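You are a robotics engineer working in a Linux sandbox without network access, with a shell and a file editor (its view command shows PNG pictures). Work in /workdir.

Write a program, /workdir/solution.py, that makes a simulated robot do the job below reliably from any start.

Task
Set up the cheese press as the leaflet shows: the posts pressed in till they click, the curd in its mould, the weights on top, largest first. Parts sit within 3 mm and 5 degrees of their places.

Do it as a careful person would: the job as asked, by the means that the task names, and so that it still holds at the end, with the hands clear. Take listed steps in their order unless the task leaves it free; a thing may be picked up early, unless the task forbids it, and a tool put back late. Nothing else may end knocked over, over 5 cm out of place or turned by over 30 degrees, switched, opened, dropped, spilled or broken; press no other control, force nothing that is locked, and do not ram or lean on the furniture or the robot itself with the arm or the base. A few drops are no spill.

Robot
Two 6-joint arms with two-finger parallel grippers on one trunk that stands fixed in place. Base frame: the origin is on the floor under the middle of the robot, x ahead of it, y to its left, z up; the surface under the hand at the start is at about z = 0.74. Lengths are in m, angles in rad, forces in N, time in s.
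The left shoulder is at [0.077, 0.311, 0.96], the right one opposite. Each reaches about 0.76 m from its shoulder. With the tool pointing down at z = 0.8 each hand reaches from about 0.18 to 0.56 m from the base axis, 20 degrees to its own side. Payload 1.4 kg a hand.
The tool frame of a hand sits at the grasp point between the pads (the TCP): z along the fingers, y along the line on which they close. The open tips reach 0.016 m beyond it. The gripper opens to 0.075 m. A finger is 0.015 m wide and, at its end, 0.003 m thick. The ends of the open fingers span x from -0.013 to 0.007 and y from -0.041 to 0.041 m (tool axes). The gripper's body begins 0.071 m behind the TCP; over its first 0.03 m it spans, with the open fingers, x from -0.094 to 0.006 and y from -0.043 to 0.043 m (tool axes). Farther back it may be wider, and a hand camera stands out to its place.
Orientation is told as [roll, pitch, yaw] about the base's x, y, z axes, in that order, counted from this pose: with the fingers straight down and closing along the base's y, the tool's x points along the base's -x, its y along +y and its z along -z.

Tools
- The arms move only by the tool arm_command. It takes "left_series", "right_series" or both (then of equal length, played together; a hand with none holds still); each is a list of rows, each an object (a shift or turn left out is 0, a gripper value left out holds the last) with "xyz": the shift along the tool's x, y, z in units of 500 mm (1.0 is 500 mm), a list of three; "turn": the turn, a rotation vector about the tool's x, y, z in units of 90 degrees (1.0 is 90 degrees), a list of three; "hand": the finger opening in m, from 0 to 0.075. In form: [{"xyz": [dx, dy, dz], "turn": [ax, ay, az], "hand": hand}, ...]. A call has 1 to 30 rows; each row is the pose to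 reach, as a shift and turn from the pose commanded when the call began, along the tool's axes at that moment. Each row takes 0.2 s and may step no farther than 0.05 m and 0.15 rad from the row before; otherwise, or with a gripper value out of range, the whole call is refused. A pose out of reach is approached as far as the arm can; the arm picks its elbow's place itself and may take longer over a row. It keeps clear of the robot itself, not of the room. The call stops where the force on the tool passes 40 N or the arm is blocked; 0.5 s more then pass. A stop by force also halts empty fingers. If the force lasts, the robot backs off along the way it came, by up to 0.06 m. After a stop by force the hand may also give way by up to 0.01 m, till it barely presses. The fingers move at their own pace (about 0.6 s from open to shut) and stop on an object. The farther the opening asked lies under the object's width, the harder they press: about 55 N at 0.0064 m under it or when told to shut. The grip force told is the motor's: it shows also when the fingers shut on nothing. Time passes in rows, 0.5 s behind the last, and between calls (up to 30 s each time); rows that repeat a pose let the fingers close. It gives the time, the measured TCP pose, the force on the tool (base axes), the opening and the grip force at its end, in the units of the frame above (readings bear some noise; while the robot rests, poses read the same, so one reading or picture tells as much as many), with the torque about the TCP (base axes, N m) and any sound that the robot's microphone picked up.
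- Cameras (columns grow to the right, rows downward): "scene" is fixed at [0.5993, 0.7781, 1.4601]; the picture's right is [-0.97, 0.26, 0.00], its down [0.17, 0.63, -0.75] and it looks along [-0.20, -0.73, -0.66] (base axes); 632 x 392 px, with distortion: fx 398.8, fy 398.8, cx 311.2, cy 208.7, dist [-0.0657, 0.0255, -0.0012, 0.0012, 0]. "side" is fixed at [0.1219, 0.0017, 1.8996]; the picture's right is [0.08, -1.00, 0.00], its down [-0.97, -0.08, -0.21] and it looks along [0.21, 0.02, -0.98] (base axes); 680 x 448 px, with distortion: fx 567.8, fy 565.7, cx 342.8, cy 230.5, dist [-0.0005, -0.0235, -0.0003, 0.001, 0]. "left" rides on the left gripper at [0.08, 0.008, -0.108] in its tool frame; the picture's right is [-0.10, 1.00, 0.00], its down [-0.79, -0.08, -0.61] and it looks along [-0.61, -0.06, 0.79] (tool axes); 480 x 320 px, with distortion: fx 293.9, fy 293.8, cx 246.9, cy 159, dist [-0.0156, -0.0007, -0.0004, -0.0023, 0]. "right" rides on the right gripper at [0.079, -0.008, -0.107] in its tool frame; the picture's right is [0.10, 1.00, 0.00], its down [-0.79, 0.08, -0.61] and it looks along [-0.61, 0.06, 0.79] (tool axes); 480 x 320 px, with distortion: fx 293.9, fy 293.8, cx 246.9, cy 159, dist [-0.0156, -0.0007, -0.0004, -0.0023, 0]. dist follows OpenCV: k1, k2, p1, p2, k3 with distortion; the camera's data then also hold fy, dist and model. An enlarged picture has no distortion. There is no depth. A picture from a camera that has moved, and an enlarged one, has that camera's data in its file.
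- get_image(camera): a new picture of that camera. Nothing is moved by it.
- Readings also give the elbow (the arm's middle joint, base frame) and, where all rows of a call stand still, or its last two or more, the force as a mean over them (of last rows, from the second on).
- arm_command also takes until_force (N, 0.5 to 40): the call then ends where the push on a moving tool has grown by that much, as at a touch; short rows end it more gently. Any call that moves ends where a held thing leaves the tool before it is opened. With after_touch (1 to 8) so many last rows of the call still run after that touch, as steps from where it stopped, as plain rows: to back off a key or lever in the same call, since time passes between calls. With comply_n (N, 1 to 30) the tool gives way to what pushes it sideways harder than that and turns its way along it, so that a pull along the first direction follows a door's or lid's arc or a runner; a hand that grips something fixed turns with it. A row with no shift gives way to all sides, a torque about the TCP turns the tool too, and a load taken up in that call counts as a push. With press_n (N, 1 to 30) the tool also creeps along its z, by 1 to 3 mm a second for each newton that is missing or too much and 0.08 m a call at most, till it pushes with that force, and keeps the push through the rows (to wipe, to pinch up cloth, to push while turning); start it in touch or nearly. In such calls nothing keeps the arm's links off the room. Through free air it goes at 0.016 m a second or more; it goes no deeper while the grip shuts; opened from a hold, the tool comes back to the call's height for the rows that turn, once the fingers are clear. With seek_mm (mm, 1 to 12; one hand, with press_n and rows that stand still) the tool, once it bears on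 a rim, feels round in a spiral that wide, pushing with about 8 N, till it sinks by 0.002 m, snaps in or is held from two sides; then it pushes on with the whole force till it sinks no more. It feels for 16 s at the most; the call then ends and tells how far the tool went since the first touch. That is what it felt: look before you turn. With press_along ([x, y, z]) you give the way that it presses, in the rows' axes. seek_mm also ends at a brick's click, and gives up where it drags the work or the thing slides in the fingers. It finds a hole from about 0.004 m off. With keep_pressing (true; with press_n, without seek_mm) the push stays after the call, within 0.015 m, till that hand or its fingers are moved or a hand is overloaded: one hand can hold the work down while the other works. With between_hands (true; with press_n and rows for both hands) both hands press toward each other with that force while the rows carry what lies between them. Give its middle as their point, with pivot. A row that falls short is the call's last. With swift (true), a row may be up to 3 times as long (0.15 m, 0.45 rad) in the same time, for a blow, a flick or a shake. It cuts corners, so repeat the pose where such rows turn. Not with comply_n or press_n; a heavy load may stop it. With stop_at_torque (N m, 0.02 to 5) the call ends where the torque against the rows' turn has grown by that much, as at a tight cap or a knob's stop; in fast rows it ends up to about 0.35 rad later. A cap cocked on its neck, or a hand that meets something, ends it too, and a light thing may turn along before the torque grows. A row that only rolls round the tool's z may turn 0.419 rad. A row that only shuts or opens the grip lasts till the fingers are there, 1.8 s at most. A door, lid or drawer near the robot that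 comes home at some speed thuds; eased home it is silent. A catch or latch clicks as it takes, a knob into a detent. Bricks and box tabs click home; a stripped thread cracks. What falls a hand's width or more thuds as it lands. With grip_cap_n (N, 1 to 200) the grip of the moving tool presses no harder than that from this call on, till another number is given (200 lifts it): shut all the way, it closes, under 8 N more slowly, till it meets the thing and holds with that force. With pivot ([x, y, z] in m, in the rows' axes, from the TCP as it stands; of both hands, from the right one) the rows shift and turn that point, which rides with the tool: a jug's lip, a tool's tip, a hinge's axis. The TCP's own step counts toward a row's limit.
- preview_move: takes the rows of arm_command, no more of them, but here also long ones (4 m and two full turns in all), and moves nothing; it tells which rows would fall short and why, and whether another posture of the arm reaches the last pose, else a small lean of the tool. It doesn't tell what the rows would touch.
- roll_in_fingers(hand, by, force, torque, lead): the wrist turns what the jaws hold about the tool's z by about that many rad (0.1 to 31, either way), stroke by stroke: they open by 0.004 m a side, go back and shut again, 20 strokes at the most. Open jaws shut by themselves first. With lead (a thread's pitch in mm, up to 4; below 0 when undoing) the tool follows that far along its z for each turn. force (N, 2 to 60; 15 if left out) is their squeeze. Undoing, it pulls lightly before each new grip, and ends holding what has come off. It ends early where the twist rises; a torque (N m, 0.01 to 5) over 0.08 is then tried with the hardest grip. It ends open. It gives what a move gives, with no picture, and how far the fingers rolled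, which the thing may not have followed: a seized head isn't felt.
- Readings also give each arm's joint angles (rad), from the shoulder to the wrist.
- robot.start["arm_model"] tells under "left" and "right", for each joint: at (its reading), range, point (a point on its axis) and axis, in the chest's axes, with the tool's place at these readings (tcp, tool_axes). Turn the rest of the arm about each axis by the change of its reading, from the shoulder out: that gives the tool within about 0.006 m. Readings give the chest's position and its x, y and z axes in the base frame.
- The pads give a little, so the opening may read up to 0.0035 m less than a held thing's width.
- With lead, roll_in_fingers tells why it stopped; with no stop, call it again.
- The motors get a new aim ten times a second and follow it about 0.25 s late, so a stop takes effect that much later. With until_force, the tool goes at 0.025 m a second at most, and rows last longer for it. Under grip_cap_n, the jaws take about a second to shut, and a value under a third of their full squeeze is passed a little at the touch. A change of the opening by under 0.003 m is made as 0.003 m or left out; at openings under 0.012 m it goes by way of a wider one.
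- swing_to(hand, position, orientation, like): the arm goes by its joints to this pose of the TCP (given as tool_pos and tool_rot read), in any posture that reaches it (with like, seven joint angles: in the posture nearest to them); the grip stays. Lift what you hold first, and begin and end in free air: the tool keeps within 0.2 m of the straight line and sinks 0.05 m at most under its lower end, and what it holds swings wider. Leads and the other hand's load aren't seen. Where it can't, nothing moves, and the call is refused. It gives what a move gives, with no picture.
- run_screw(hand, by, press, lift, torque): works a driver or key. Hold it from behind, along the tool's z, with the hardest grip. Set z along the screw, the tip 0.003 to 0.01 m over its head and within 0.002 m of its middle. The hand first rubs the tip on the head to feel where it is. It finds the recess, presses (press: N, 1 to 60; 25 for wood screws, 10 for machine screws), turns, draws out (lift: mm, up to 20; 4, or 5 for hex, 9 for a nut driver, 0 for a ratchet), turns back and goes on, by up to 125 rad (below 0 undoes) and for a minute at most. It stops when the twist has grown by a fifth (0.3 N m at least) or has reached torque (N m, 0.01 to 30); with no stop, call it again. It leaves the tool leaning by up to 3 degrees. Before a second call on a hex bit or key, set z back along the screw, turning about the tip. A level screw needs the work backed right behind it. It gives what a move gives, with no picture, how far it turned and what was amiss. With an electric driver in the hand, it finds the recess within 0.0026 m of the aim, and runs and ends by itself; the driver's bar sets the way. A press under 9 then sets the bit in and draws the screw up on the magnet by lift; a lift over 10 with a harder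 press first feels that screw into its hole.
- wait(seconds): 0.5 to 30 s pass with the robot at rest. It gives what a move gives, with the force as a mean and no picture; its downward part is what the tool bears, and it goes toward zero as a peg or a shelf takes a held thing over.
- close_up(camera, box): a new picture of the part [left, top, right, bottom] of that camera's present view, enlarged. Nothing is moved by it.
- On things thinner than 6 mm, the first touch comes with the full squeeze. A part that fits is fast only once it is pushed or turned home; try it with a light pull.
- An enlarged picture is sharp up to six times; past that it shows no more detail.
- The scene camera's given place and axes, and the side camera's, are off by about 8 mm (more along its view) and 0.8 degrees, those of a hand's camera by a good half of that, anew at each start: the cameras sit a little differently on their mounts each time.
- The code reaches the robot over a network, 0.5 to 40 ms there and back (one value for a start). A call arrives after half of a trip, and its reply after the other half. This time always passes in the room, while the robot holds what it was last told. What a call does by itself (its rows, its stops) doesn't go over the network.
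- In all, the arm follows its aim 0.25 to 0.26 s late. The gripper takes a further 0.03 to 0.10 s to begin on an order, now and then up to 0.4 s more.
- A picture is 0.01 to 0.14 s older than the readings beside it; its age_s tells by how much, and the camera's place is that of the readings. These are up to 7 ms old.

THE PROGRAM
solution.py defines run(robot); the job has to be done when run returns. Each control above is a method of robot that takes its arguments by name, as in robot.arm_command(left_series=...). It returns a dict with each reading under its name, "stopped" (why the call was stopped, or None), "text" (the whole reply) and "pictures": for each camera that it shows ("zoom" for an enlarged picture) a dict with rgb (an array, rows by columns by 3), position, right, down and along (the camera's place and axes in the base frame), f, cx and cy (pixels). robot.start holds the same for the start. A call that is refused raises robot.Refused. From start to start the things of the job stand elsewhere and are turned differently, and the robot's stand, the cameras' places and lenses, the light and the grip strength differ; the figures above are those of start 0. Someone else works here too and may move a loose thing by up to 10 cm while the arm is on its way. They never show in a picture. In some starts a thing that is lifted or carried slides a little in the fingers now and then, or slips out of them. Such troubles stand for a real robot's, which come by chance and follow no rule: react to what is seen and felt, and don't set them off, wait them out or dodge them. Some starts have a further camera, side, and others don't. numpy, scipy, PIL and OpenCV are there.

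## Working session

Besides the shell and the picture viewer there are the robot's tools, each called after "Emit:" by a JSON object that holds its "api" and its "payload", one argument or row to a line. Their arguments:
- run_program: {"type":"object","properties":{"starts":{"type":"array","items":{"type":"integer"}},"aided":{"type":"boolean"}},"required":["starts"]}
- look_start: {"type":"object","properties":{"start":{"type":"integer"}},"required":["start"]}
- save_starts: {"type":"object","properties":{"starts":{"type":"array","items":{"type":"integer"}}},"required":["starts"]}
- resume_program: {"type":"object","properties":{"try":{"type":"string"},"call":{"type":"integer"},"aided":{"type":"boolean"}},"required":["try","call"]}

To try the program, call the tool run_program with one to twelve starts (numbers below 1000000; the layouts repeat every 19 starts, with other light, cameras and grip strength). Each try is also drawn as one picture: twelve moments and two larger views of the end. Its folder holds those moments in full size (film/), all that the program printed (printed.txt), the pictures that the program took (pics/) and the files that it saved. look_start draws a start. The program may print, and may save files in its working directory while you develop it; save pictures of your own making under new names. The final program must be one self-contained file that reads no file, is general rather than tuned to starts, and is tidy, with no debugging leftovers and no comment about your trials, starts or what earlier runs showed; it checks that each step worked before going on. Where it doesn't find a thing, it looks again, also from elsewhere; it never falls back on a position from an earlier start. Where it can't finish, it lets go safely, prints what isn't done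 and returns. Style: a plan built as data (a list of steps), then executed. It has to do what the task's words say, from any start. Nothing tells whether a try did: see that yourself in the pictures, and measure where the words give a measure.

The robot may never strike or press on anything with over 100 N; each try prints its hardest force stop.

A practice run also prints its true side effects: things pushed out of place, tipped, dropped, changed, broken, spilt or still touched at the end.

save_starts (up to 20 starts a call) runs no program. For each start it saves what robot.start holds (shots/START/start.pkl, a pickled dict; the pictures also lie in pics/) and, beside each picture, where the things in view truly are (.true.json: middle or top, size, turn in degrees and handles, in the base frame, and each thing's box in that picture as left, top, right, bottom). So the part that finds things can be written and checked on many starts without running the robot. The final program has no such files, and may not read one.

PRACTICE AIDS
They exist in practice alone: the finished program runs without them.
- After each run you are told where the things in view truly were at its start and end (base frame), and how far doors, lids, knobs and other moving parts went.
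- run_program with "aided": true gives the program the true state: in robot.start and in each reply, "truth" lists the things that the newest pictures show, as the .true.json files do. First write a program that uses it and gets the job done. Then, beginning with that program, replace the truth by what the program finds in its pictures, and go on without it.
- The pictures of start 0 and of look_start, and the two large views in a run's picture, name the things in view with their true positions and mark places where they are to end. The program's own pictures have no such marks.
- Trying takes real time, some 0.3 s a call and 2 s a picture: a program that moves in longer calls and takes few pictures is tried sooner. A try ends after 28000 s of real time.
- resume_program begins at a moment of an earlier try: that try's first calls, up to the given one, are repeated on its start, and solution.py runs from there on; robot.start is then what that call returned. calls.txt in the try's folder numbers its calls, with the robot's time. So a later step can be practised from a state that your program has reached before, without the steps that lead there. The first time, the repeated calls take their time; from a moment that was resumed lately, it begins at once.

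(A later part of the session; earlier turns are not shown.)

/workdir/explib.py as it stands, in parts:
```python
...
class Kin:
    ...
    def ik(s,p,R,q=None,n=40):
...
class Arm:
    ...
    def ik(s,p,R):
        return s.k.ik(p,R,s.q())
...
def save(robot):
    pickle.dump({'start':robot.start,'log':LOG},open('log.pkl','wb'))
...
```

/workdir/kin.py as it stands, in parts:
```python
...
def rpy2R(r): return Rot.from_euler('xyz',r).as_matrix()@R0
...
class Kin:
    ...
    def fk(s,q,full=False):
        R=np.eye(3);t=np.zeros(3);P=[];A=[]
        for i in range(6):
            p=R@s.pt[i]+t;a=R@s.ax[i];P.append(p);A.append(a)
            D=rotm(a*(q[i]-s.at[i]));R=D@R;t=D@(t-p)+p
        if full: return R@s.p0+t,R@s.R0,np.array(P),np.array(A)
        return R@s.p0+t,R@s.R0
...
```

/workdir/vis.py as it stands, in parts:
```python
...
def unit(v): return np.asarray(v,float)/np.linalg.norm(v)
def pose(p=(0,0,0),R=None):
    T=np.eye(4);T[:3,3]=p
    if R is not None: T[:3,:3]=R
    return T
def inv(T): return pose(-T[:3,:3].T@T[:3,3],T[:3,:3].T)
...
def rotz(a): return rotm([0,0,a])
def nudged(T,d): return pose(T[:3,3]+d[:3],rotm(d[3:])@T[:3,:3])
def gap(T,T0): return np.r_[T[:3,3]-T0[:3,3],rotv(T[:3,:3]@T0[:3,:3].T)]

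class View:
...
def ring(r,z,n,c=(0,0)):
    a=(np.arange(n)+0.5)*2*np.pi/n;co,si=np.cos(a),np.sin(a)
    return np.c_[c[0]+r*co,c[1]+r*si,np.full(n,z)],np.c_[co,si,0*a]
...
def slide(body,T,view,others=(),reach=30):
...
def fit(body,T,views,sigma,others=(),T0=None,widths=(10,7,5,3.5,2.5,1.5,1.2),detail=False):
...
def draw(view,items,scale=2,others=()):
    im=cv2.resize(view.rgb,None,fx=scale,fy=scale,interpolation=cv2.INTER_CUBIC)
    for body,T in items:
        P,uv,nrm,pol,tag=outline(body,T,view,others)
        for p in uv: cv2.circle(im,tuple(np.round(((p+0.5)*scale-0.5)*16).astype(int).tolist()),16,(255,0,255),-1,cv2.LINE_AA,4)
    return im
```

View /workdir/v/a.png

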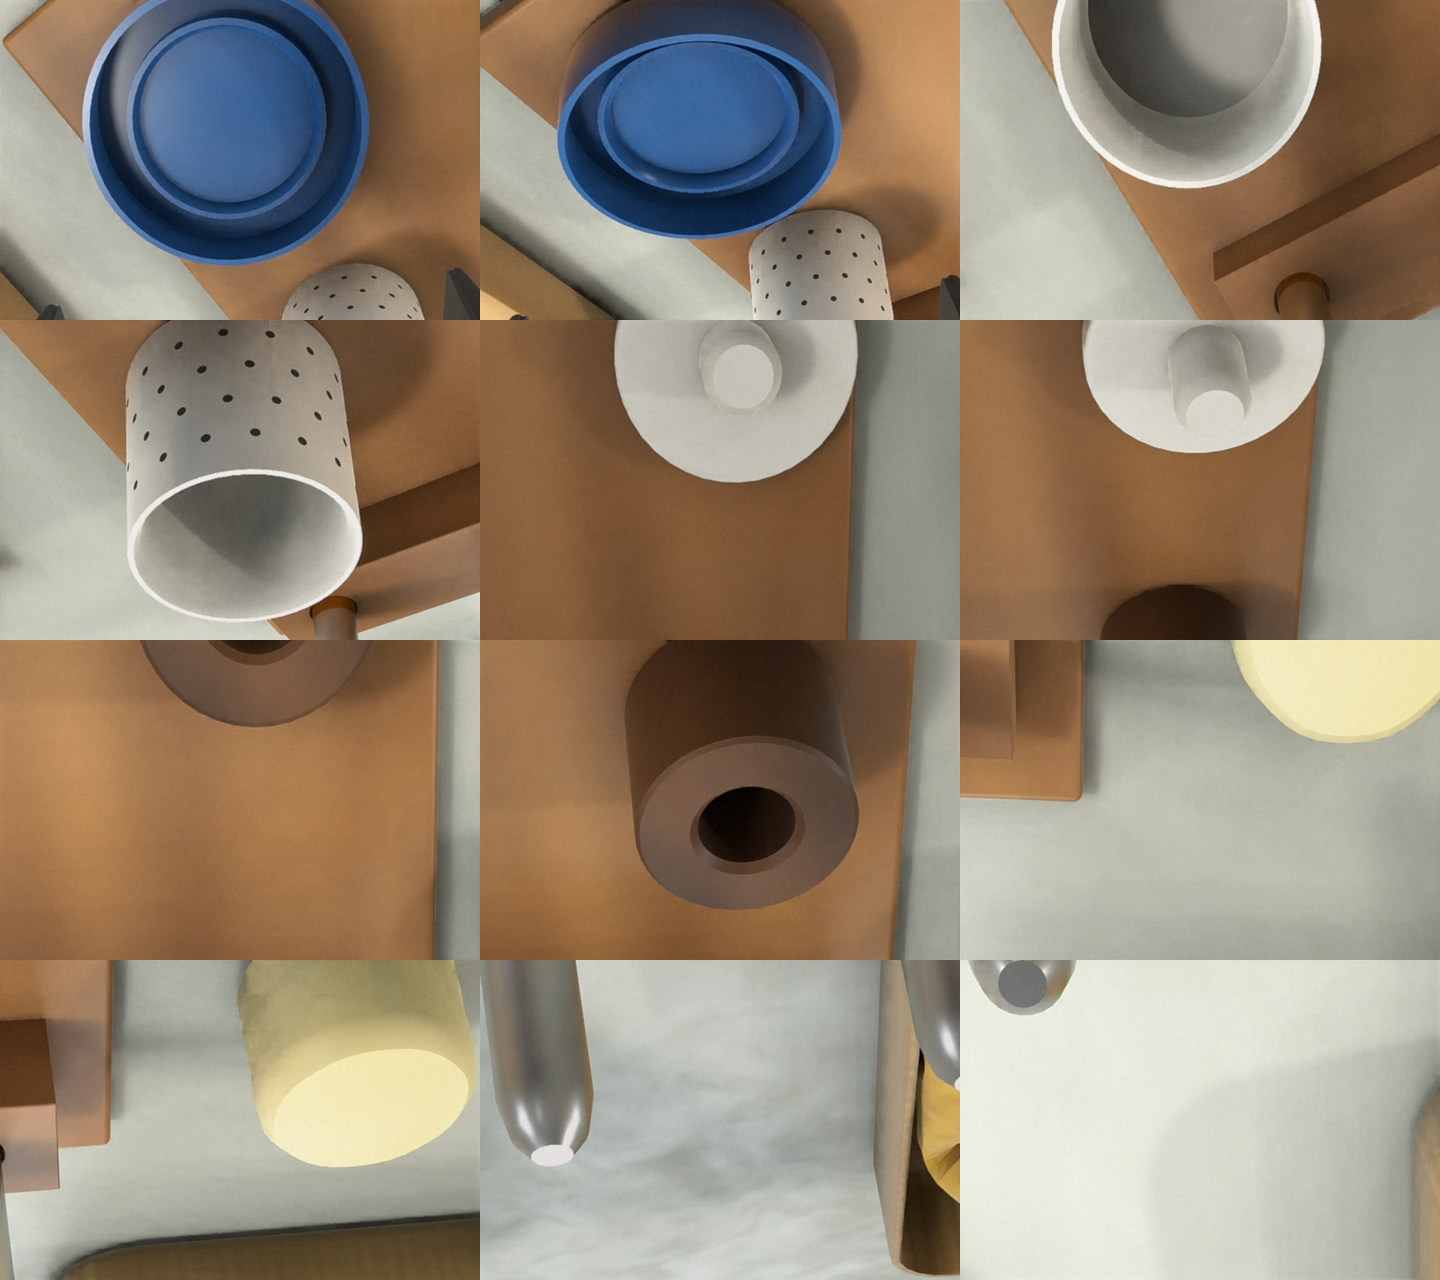

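View /workdir/v/b.png

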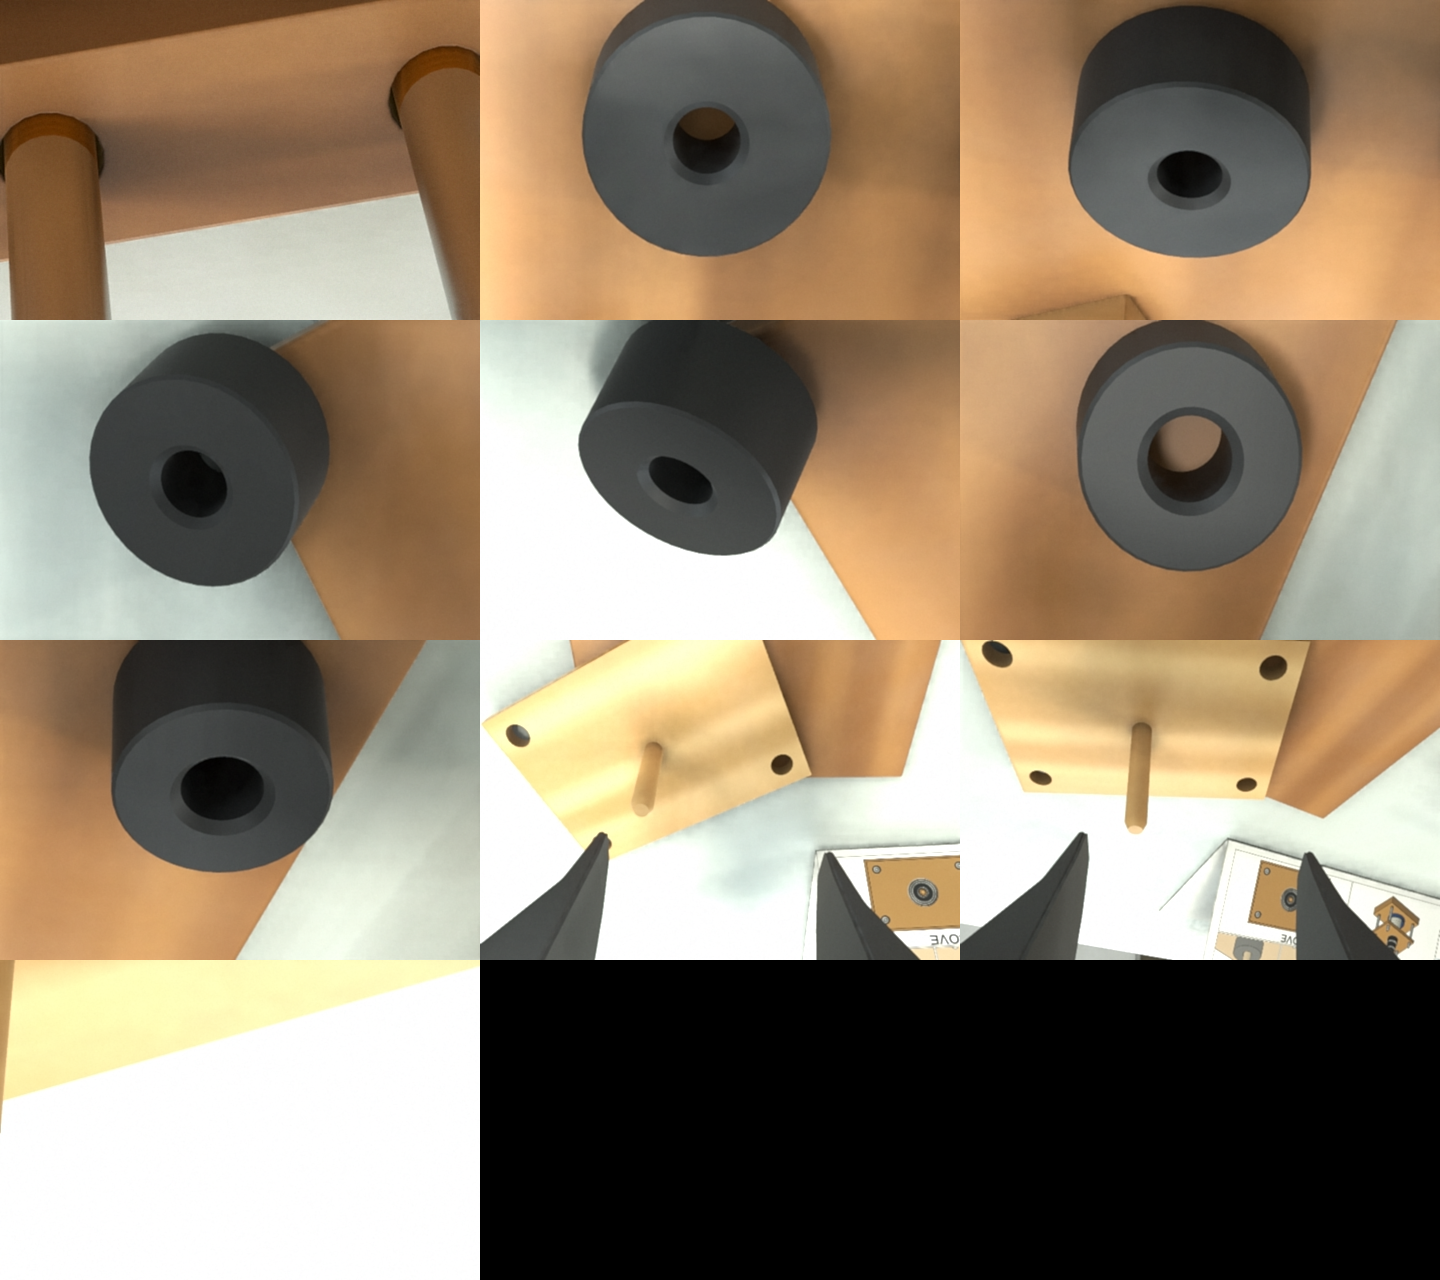

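View /workdir/v/c.png

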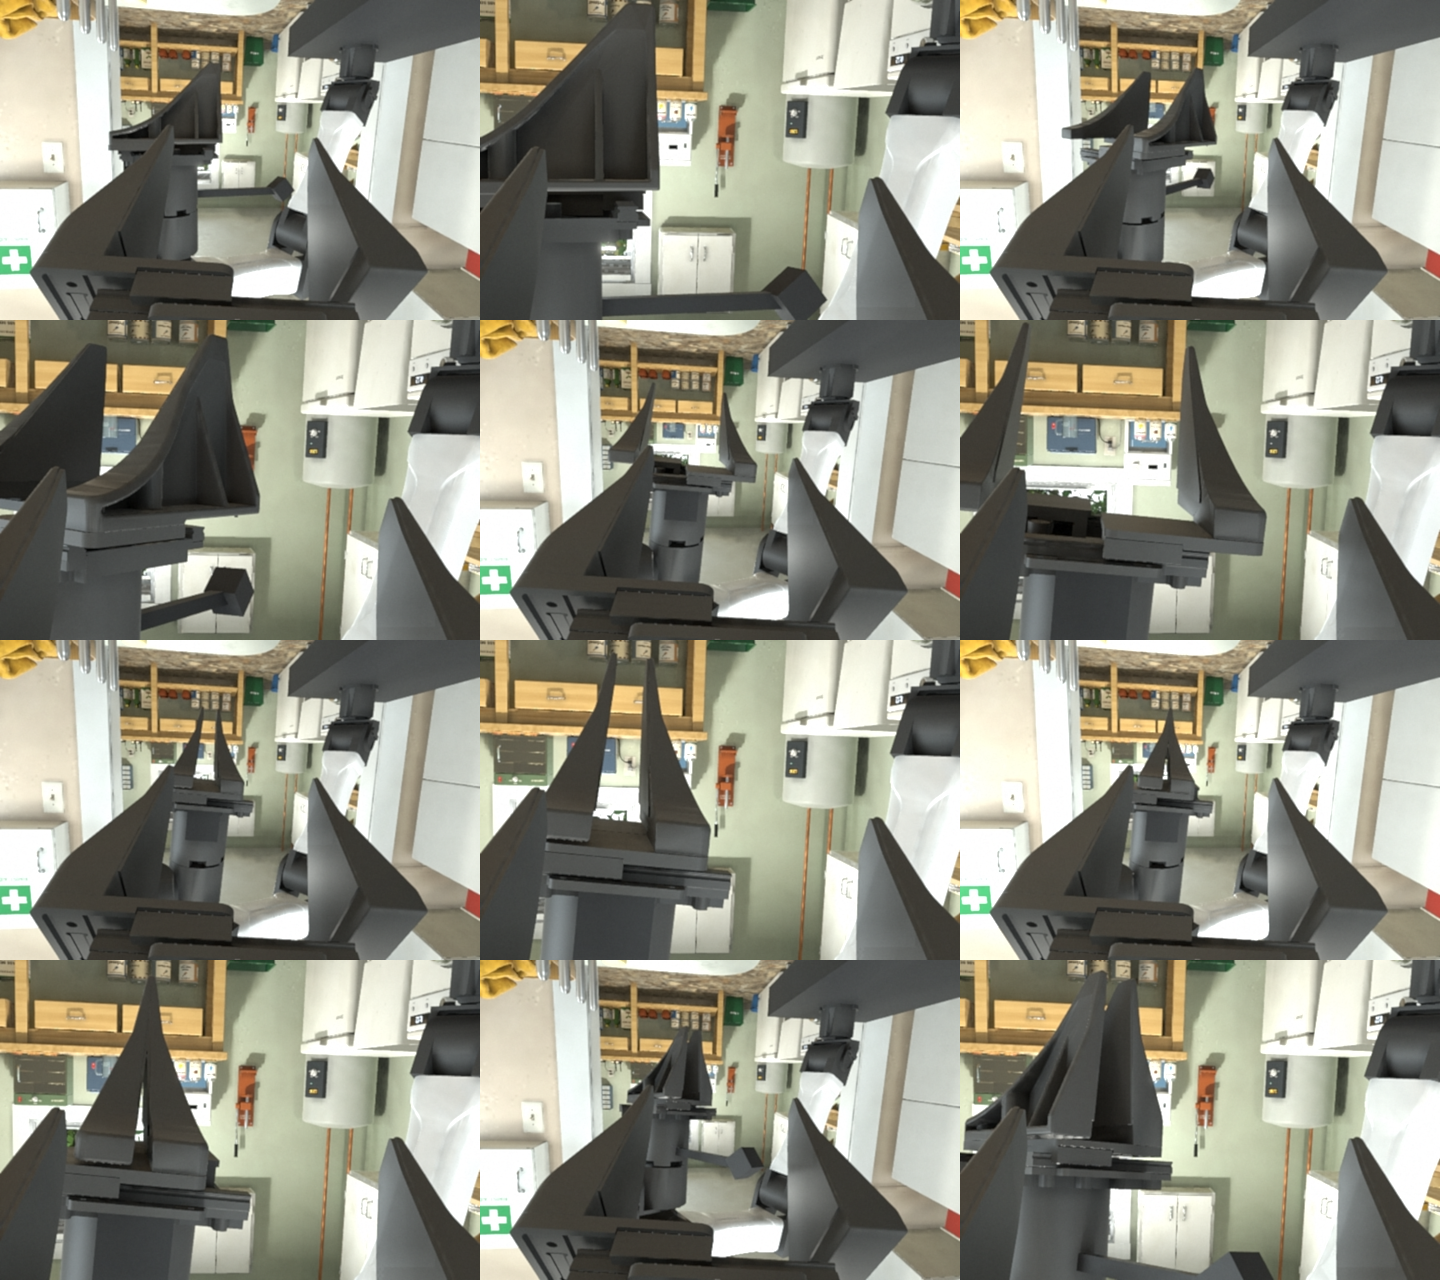

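```bash
cd /workdir; cat >> vis.py <<'E'

class Lathe:
    """profile: (r, z) in mm, from the underside outward, up and back inward; marks: corners that show as lines."""
    def __init__(s,profile,marks=(),skip=()):
        s.v=np.array(profile,float)/1000;s.marks=set(marks);s.skip=set(skip)
        d=np.diff(s.v,axis=0);s.len=np.linalg.norm(d,axis=1);s.dir=d/s.len[:,None];s.n=np.c_[s.dir[:,1],-s.dir[:,0]]
        s.r=s.v[:,0].max();s.h=s.v[:,1].max()
    def edges(s,eye,step):
        out=[];er=np.hypot(*eye[:2]);ea=np.arctan2(eye[1],eye[0])
        for i in range(1,len(s.v)-1):
            r,z=s.v[i]
            if i in s.skip or r<=0: continue
            P,N=ring(r,z,max(16,int(2*np.pi*r/step)))
            face=[n[0]*(N@eye-r)+n[1]*(eye[2]-z)>0 for n in s.n[i-1:i+1]]
            convex=s.dir[i-1]@s.n[i]<0
            use=((face[0]!=face[1])&convex)|(face[0]&face[1]&(i in s.marks))
            out.append((P[use],np.cross([0,0,1],N[use]),np.zeros(use.sum()),np.full(use.sum(),i)))
        for i,n in enumerate(s.n):
            if n[0]<0.2: continue
            c=(s.v[i,0]-n[1]*(eye[2]-s.v[i,1])/n[0])/max(er,1e-9)
            k=int(s.len[i]/step+0.5)
            if abs(c)>=1 or not k: continue
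            rz=s.v[i]+((np.arange(k)+0.5)/k*s.len[i])[:,None]*s.dir[i]
            for a in(ea+np.arccos(c),ea-np.arccos(c)):
                M=np.array([[np.cos(a),np.sin(a),0],[0,0,1]])
                out.append((rz@M,np.tile(s.dir[i]@M,(k,1)),np.zeros(k),np.full(k,100+i)))
        return [np.concatenate(c) for c in zip(*out)]
    def hides(s,P,eye,grow=-1e-4):
        D=eye-P;L=np.linalg.norm(D,axis=1)[:,None];D=D/L
        hit=np.zeros(len(P),bool)
        pp,pd,dd=(P[:,:2]**2).sum(1),(P[:,:2]*D[:,:2]).sum(1),(D[:,:2]**2).sum(1)
        for v,n,d,l in zip(s.v,s.n,s.dir,s.len):
            v=v+n*grow
            if abs(n[0])<1e-6: roots=[(v[1]-P[:,2])/np.where(np.abs(D[:,2])<1e-9,1e-9,D[:,2])]
            else:
                k=-n[1]/n[0];r0=v[0]+k*(P[:,2]-v[1]);r1=k*D[:,2]
                a,b,c=dd-r1*r1,pd-r0*r1,pp-r0*r0
                a=np.where(np.abs(a)<1e-9,1e-9,a);disc=b*b-a*c
                root=np.sqrt(np.where(disc>0,disc,np.nan));roots=[(-b+root)/a,(-b-root)/a]
            for t in roots:
                X=P+t[:,None]*D;rz=np.c_[np.hypot(X[:,0],X[:,1]),X[:,2]]-v;u=rz@d
                hit|=(t>4e-4)&(t<L[:,0])&(u>-grow)&(u<l+grow)&(np.abs(rz@n)<1e-5)
        return hit
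E
cat > t7.py <<'E'
import pickle
from vis import *
from kin import Kin,rpy2R,J
from PIL import Image
from scipy.optimize import least_squares
np.set_printoptions(precision=2,suppress=True,linewidth=190)
d=pickle.load(open('runs/005_start0/log.pkl','rb'));st=d['start'];L=d['log']
CAL={'left':([-0.66,0.35,0.85,2.89,-0.28,-0.92],[-0.17,-3.05,-5.68],[-0.22,-0.35,0.07]),'right':([0.57,0.14,0.06,0.55,1.56,-1.56],[9.28,1.7,-8.1],[0.63,-0.17,-0.07])}
def view(i):
    x=L[i];side=x['side'];k=Kin(st,side);v=View(x['pic'])
    X=pose([0.08,0.008 if side=='left' else -0.008,-0.108],(inv(pose(st[side+'_tool_pos'],rpy2R(st[side+'_tool_rot'])))@View(st['pictures'][side]).told)[:3,:3])
    q=np.array(x['last'][side+'_joint angles'])[J]
    v.T=pose(*k.fk(q+np.radians(CAL[side][0])))@nudged(X,np.r_[np.array(CAL[side][1])/1e3,np.radians(CAL[side][2])])
    v.err=gap(pose(*k.fk(q)),pose(*x['cmd']))*([1e3]*3+[57.3]*3);v.q=q
    return v
def tp(name,i=0):
    t=[t for t in st['truth'] if t['name']==name][i];return pose([*t['centre'][:2],t['foot_top_z'][0]],rotz(np.radians(t['yaw'])))
def weight(R,h=26.5): return lambda x:Lathe([(x[0],2),(x[1],0),(x[2]-x[3],0),(x[2],x[3]),(x[2],x[4]-x[3]),(x[2]-x[3],x[4]),(x[1],x[4]),(x[0],x[4]-x[5]),(x[0],2)],marks=(4,5,6,7))
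M={
'dish':((0,1),'whey dish',lambda x:Lathe([(0,0),(46.5,0),(47.5,1),(47.5,22),(x[0],22),(x[0],x[5]),(x[1],x[5]),(x[1],x[4]),(x[2],x[4]),(x[3],x[5]),(0,x[5])],marks=(3,4,7,8,9)),[45,35,32.7,30.5,8,3]),
'mould':((2,3),'cheese mould',lambda x:Lathe([(0,0),(29.5,0),(29.5,56),(x[0],56),(x[0],x[1]),(0,x[1])],marks=(2,3,4)),[28,3]),
'foll':((4,5),'follower',lambda x:Lathe([(0,0),(25.5,0),(25.5,x[0]),(x[1],x[0]),(x[1],x[2]),(x[3],x[4]),(0,x[4])],marks=(2,3,5)),[7,8,23,6,27]),
'push':((7,),'pusher block',lambda x:weight(0)([x[0],x[1],20,x[2],x[3],x[4]]),[8.5,10,1,32,2]),
'large':((13,14),'large press weight',lambda x:weight(0)([x[0],x[1],29,x[2],x[3],x[4]]),[8,10,1,26.5,2]),
'small':((17,18),'small press weight',lambda x:weight(0)([x[0],x[1],21,x[2],x[3],x[4]]),[8,10,1,26.5,2]),
}
def shapefit(mk,x,Vs,Ts):
    x=np.array(x,float);x0=x.copy()
    for width in (3,2.5,2,1.5,1.2,1.2):
        b=mk(x);obs=[]
        for k,v in enumerate(Vs):
            Ts[k],H,q,det=fit(b,Ts[k],[v],[.03]*3+[.005]*3,widths=(width,),detail=True);obs.append(det[0])
        n=len(x);rows=[];rhs=[]
        for k,(v,P,uv,nrm,tag,r,m,g,w) in enumerate(obs):
            go=g@Ts[k][:3,:3];Jx=np.zeros((len(P),n+6*len(Vs)))
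            rho=np.hypot(P[:,0],P[:,1]);gr=(go[:,:2]*P[:,:2]).sum(1)/rho
            for j in range(n):
                dv=(mk(x+np.eye(n)[j]*0.01).v-b.v)/0.01;e=dv[tag%100]
                Jx[:,j]=gr*e[:,0]+go[:,2]*e[:,1]
            Jx[:,n+6*k:n+6*k+6]=np.c_[g*1e-3,np.cross(P@Ts[k][:3,:3].T,g)*1e-3]
            rows.append(Jx*np.sqrt(w)[:,None]);rhs.append(r*np.sqrt(w))
        A=np.vstack(rows+[np.diag([0.3]*n+[.03,.03,.03,.2,.2,.2]*len(Vs))]);y=np.concatenate(rhs+[(x0-x)*0.3,np.zeros(6*len(Vs))])
        s=np.linalg.lstsq(A,y,rcond=None)[0];x+=s[:n]
        for k in range(len(Vs)): Ts[k]=nudged(Ts[k],s[n+6*k:n+6*k+6]*1e-3)
    return x,q
if __name__=='__main__':
  ims=[]
  for name,(idx,tn,mk,x) in M.items():
    Vs=[view(i) for i in idx];Ts=[]
    for v in Vs:
        T=slide(mk(x),tp(tn),v,reach=130);T=slide(mk(x),T,v,reach=20);Ts.append(fit(mk(x),T,[v],[.03]*3+[.005]*3)[0])
    x,q=shapefit(mk,x,Vs,Ts)
    print(name,x,round(q,2),[gap(T,tp(tn))[:3]*1e3 for T in Ts],[v.err[:3] for v in Vs])
    ims+=[np.pad(draw(v,[(mk(x),T)],1),((0,9),(0,9),(0,0)))[:320,:480] for v,T in zip(Vs,Ts)]
  ims.append(ims[0]*0)
  Image.fromarray(np.vstack([np.hstack(ims[i:i+3]) for i in range(0,12,3)])).save('v/a.png')
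E
python3 t7.py
```

```text
dish [44.81 34.56 32.41 30.18  9.42  4.14] 0.82 [array([-13.46,   3.03,  -0.79]), array([-13.62,   2.98,   0.8 ])] [array([-1.6 ,  0.18, -0.16]), array([14.54, -8.32, 18.64])]
mould [29.24 -0.36] 0.87 [array([-11.75,   4.39,   3.16]), array([-14.61,   5.39,  -0.13])] [array([ 31.7 , -17.81, -15.54]), array([ 15.69, -10.93,   4.77])]
foll [ 8.16  7.94 22.77  5.94 26.1 ] 0.87 [array([-19.94,   5.27,   1.48]), array([-17.25,   4.  ,   2.25])] [array([ 17.66, -11.45,  14.39]), array([ 27.39, -10.92,  44.31])]
push [ 8.7  10.17  0.82 32.01  1.61] 0.91 [array([-16.36,   4.73,  -0.94])] [array([25.45, -8.86, 19.8 ])]
large [ 7.78  9.9   0.78 26.58  2.08] 0.94 [array([-2.28, -4.65, -0.38]), array([-2.48, -4.29, -0.63])] [array([3.2 , 0.39, 2.38]), array([ 8.82, -0.3 , 11.18])]
small [ 7.77  9.88  0.8  26.52  1.97] 0.9 [array([-4.71, -3.83,  1.32]), array([-1.94, -3.49, -0.26])] [array([17.41, -4.91, 13.75]), array([14.01, -2.73, 20.98])]
```

View /workdir/v/a.png

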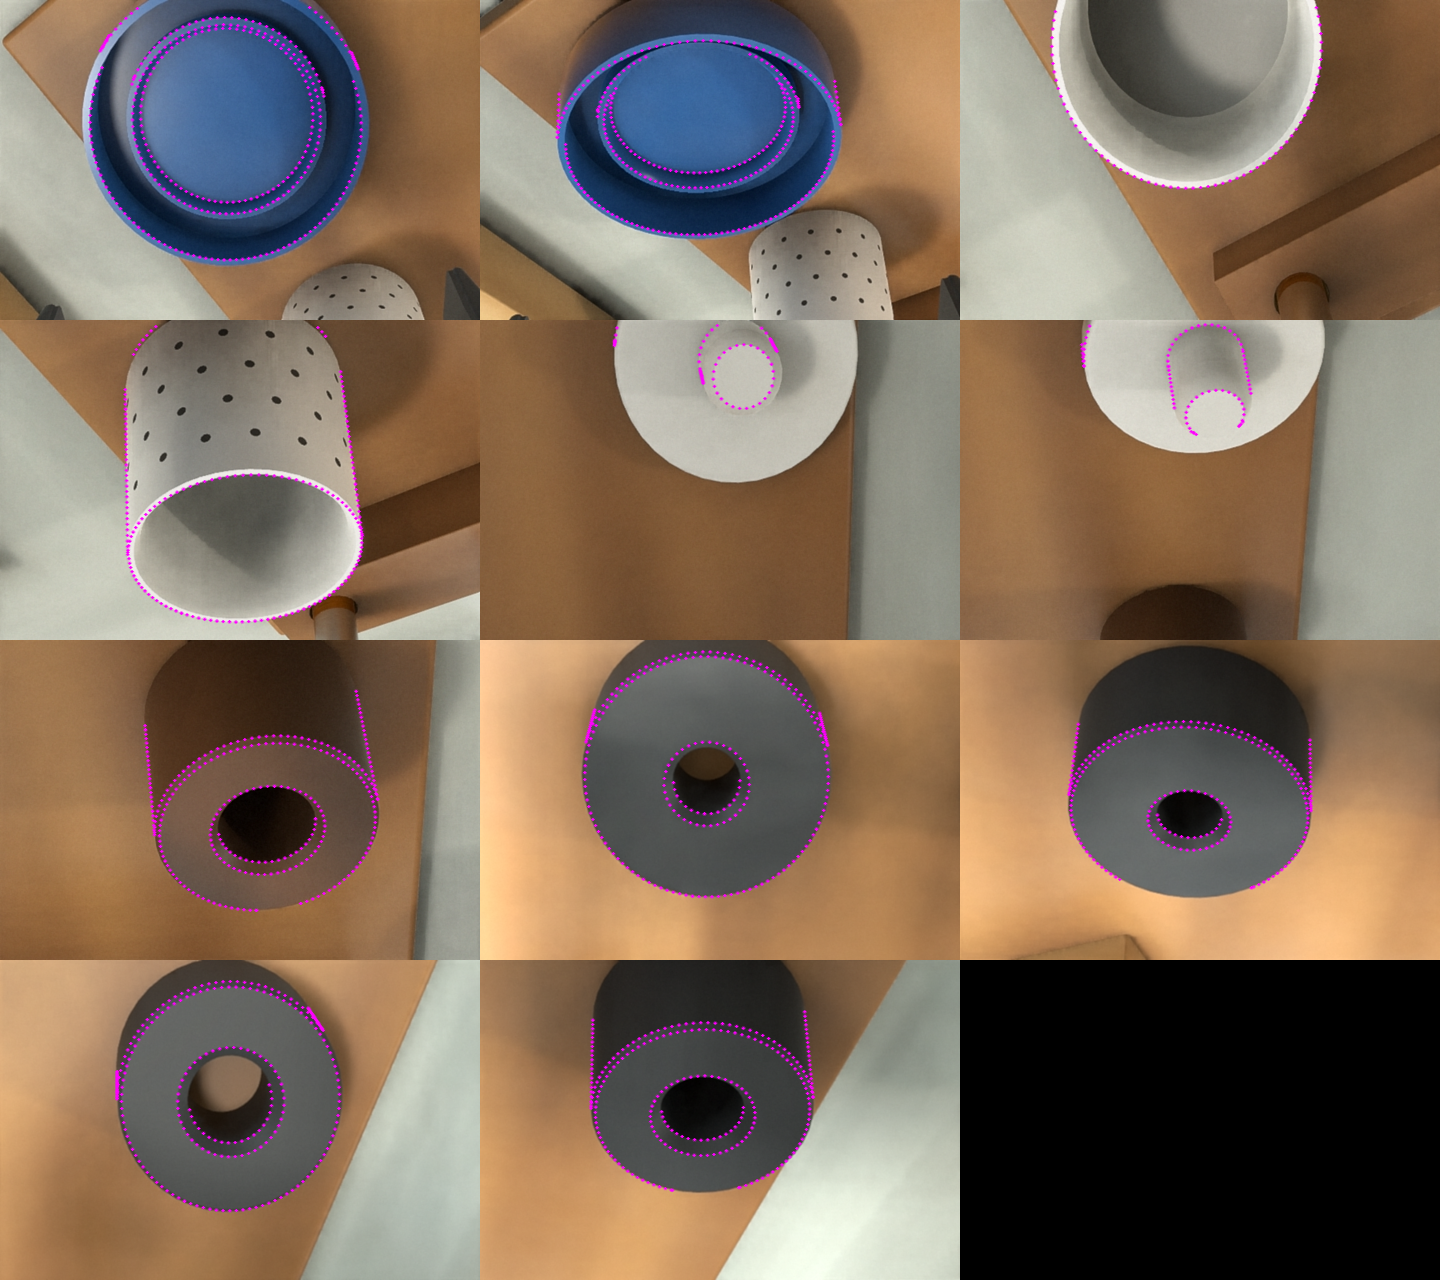

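```bash
cd /workdir; sed -i 's/convex=s.dir\[i-1\]@s.n\[i\]<0/convex=s.dir[i-1]@s.n[i]>0/' vis.py; python3 t7.py | cut -c1-90; grep -v close_up runs/005_start0/calls.txt | head -8; python3 -c "
from t7 import *
for i in range(22):
    v=view(i);x=L[i];k=Kin(st,x['side']);qc,e=k.ik(*x['cmd'],v.q);print(i,x['last']['stopped'],v.err,v.q,qc,[k for k in x['last'] if 'short' in k or 'reach' in k])
print(x['last'].keys())
"
```

```text
dish [45.06 34.56 32.4  30.26  9.98  4.26] 0.94 [array([-13.27,   2.88,  -1.83]), array([-
mould [27.85  0.73] 0.95 [array([-10.74,   3.66,   1.22]), array([-13.79,   5.04,  -0.67])
foll [ 7.2   7.96 22.32  5.99 25.4 ] 0.87 [array([-19.79,   5.28,   0.07]), array([-15.9 ,
push [ 8.69 10.2   0.82 32.1   1.53] 0.92 [array([-16.13,   4.71,  -1.35])] [array([25.45,
large [ 7.86  9.94  0.76 25.78  1.97] 0.95 [array([-2.32, -4.66, -0.39]), array([-2.39, -4
small [ 7.9   9.95  0.79 26.71  1.94] 0.91 [array([-5.03, -4.08, -0.37]), array([-1.75, -3
1 1.6 s arm_command
2 3.9 s arm_command
3 6.2 s arm_command
5 8.3 s arm_command
7 11.4 s arm_command
9 14.1 s arm_command
11 16.2 s arm_command
13 18.6 s arm_command
0 None [-1.6   0.18 -0.16 -0.16  0.01 -0.2 ] [0.5  0.24 1.82 1.   1.57 0.  ] [0.5  0.25 1.81 1.01 1.58 0.  ] []
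1 None [14.54 -8.32 18.64  3.96  7.02  0.58] [ 0.48 -0.53  2.53  0.59  1.57  0.  ] [ 0.47 -0.76  2.75  0.47  1.55 -0.02] ['left hand out of reach, approached as far as the arm can']
2 None [ 31.7  -17.81 -15.54   2.24   3.52  -0.28] [0.41 0.89 0.81 1.44 1.59 0.01] [0.39 0.61 1.23 1.24 1.58 0.01] []
3 None [ 15.69 -10.93   4.77   3.83   7.5    0.12] [ 0.41 -0.1   2.23  0.48  1.59  0.01] [ 0.38 -0.28  2.46  0.29  1.56 -0.  ] []
4 None [ 17.66 -11.45  14.39   3.5    6.96  -0.33] [-0.03  0.26  1.75  1.18  1.65  0.07] [-0.11  0.1   1.98  0.99  1.58  0.  ] []
5 None [ 27.39 -10.92  44.31   2.43  14.24   0.36] [ 0.03 -0.57  2.41  0.87  1.69  0.09] [-0.15 -1.02  2.79  0.69  1.54 -0.03] ['left hand out of reach, approached as far as the arm can']
6 None [44.3  -8.76 -9.92  2.95  9.9   0.43] [-0.01  0.84  0.95  1.45  1.63  0.06] [-0.06  0.45  1.52  1.1   1.58  0.  ] []
7 None [25.45 -8.86 19.8   2.71 14.31  0.57] [ 0.01 -0.15  2.23  0.63  1.66  0.04] [-0.07 -0.45  2.61  0.3   1.56 -0.01] []
8 None [ 33.25 -32.42  11.09   5.26  -2.66  -2.86] [-0.13  0.95  0.66  1.4   1.66  0.06] [-0.24  0.85  0.88  1.33  1.58  0.01] ['left hand out of reach, approached as far as the arm can']
9 None [  1.76 -27.37  20.59   4.06   4.8   -2.39] [-0.1  -0.27  2.43  0.28  1.7   0.03] [-0.26 -0.26  2.55  0.08  1.56 -0.01] []
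10 None [  2.87 -36.52   9.64   4.21   4.31  -2.26] [0.1  0.01 2.04 0.31 1.69 0.03] [-0.04 -0.04  2.17  0.15  1.57  0.01] []
11 None [ 33.05 -43.37   9.     4.07  -2.93  -2.93] [0.08 0.87 0.58 1.4  1.66 0.06] [-0.04  0.69  0.92  1.28  1.57  0.01] []
12 None [  0.01 -37.01   8.96   4.37   5.16  -3.08] [0.09 0.3  1.64 0.87 1.67 0.05] [-0.05  0.23  1.79  0.71  1.57  0.  ] []
13 None [ 3.2   0.39  2.38  0.28 -0.74  0.14] [-0.04  0.15  1.93  1.03  1.54  0.02] [-0.04  0.16  1.94  1.03  1.54  0.02] []
14 None [ 8.82 -0.3  11.18  0.08  5.62  0.13] [-0.04 -0.41  2.55  0.56  1.54  0.02] [-0.05 -0.54  2.69  0.45  1.54  0.02] ['right hand out of reach, approached as far as the arm can']
15 None [12.28  0.62  8.57  0.18  5.03  0.1 ] [-0.55  0.22  1.85  1.14  1.59  0.07] [-0.59  0.12  1.99  1.02  1.54  0.02] []
16 None [14.36 -3.54 21.3   2.44  8.2  -0.33] [-0.53 -0.4   2.5   0.65  1.61  0.07] [-0.6  -0.6   2.72  0.48  1.54  0.02] ['right hand out of reach, approached as far as the arm can']
17 None [17.41 -4.91 13.75  2.1   7.96 -0.46] [ 0.21  0.36  1.65  1.24  1.48 -0.04] [0.28 0.2  1.89 1.04 1.54 0.02] []
18 None [14.01 -2.73 20.98  2.05  8.45  0.03] [ 0.18 -0.31  2.44  0.61  1.44 -0.03] [ 0.27 -0.48  2.66  0.42  1.54  0.02] []
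19 None [ 7.65 34.54 -9.54  1.9   3.18  5.26] [-0.13  0.77  0.8   1.53  1.52  0.  ] [-0.2   0.68  0.91  1.45  1.54  0.02] ['right hand out of reach, approached as far as the arm can']
20 None [12.51 29.27 -7.74  1.75  3.57  4.81] [-0.34  0.26  1.68  0.93  1.24 -0.68] [-0.43  0.19  1.75  0.86  1.25 -0.68] []
21 None [ 5.7  32.69 -7.05  1.65  3.43  5.03] [-0.12  0.09  2.08  0.32  1.52  0.03] [-0.2   0.04  2.14  0.25  1.54  0.02] []
dict_keys(['stopped', 't', 'left_tool_pos', 'left_tool_rot', 'left_force', 'left_wrist_torque', 'left_gripper_width', 'left_finger_force', 'left_joint angles', 'left_elbow', 'right_tool_pos', 'right_tool_rot', 'right_force', 'right_wrist_torque', 'right_gripper_width', 'right_finger_force', 'right_joint angles', 'right_elbow', "right joints allow a turn about the tool's z of", 'chest position', 'chest axes'])
```

```bash
cd /workdir; cat > t8.py <<'E'
from t7 import *
def und(p,uv):
    K=np.array([[p['f'],0,p['cx']],[0,p['fy'],p['cy']],[0,0,1]]);n=cv2.undistortPoints(np.array([[uv]],float),K,p['dist'])[0,0]
    return p['position'],unit(n[0]*p['right']+n[1]*p['down']+p['along'])
def onz(p,uv,z):
    o,d=und(p,uv);return o+d*(z-o[2])/d[2]
s7=pickle.load(open('shots/7/start.pkl','rb'))['pictures']['scene'];s0=st['pictures'];s4=pickle.load(open('shots/4/start.pkl','rb'))['pictures']['side']
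for z in (0.84,0.85,0.86,0.87):
    print(z,onz(s7,(132,162),z)*100,onz(s7,(456,155),z)*100,onz(s0['side'],(110,309),z)*100,onz(s0['side'],(500,333),z)*100,onz(s4,(338,353),z)*100,onz(s0['scene'],(478,293),z)*100)
for i in (1,5,14,16,8,19):
    v=view(i);k=Kin(st,L[i]['side']);p,R,P,A=k.fk(v.q,True);c=p+R@[0.08,0,-0.108]
    u=unit(P[2]-P[1]);t=(c-P[1])@u
    print(i,'cam',c*100,'along',t*100,'off',np.linalg.norm(c-P[1]-t*u)*100,'tcp',p*100)
# finger tips
D=pickle.load(open('runs/004_start0/log.pkl','rb'))
x=[x for x in D['log'] if x['tag']=='hand']
Image.fromarray(np.hstack([cv2.resize(x[i]['pic']['rgb'][100:170,a:a+70],None,fx=6,fy=6,interpolation=cv2.INTER_CUBIC) for i,a in((0,135),(0,300),(4,215))])).save('v/a.png')
E
python3 t8.py
```

```text
0.84 [ 13.39 -45.05  84.  ] [15.52 42.57 84.  ] [16.44 43.89 84.  ] [ 17.84 -28.34  84.  ] [ 17.35 -40.87  84.  ] [16.89 41.43 84.  ]
0.85 [ 14.76 -44.46  85.  ] [16.86 41.94 85.  ] [16.4  43.48 85.  ] [ 17.79 -28.07  85.  ] [ 16.51 -42.62  85.  ] [17.59 42.02 85.  ]
0.86 [ 16.14 -43.86  86.  ] [18.21 41.3  86.  ] [16.36 43.07 86.  ] [ 17.73 -27.8   86.  ] [ 15.67 -44.36  86.  ] [18.28 42.61 86.  ]
0.87 [ 17.52 -43.27  87.  ] [19.56 40.67 87.  ] [16.32 42.65 87.  ] [ 17.68 -27.53  87.  ] [ 14.83 -46.11  87.  ] [18.98 43.19 87.  ]
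1 cam [14.54 25.51 96.2 ] along -3.6596320781074483 off 6.726767270996693 tcp [25.55 19.75 91.07]
5 cam [ 13.23  29.35 100.17] along 0.6854594009583921 off 6.705244236841214 tcp [24.95 31.05 93.82]
14 cam [ 15.7  -30.05  94.76] along -4.191583218882248 off 6.5603093226408875 tcp [ 27.52 -30.38  88.38]
16 cam [ 14.52 -34.26  96.19] along -2.7439188143343185 off 7.000046296898709 tcp [ 24.   -40.83  89.29]
8 cam [ 43.36  34.75 101.59] along 32.28973109238294 off 16.154554782326315 tcp [52.41 37.42 92.02]
19 cam [ 38.79 -33.83 107.3 ] along 29.70456196761174 off 14.381145913189652 tcp [ 47.21 -34.36  96.83]
```

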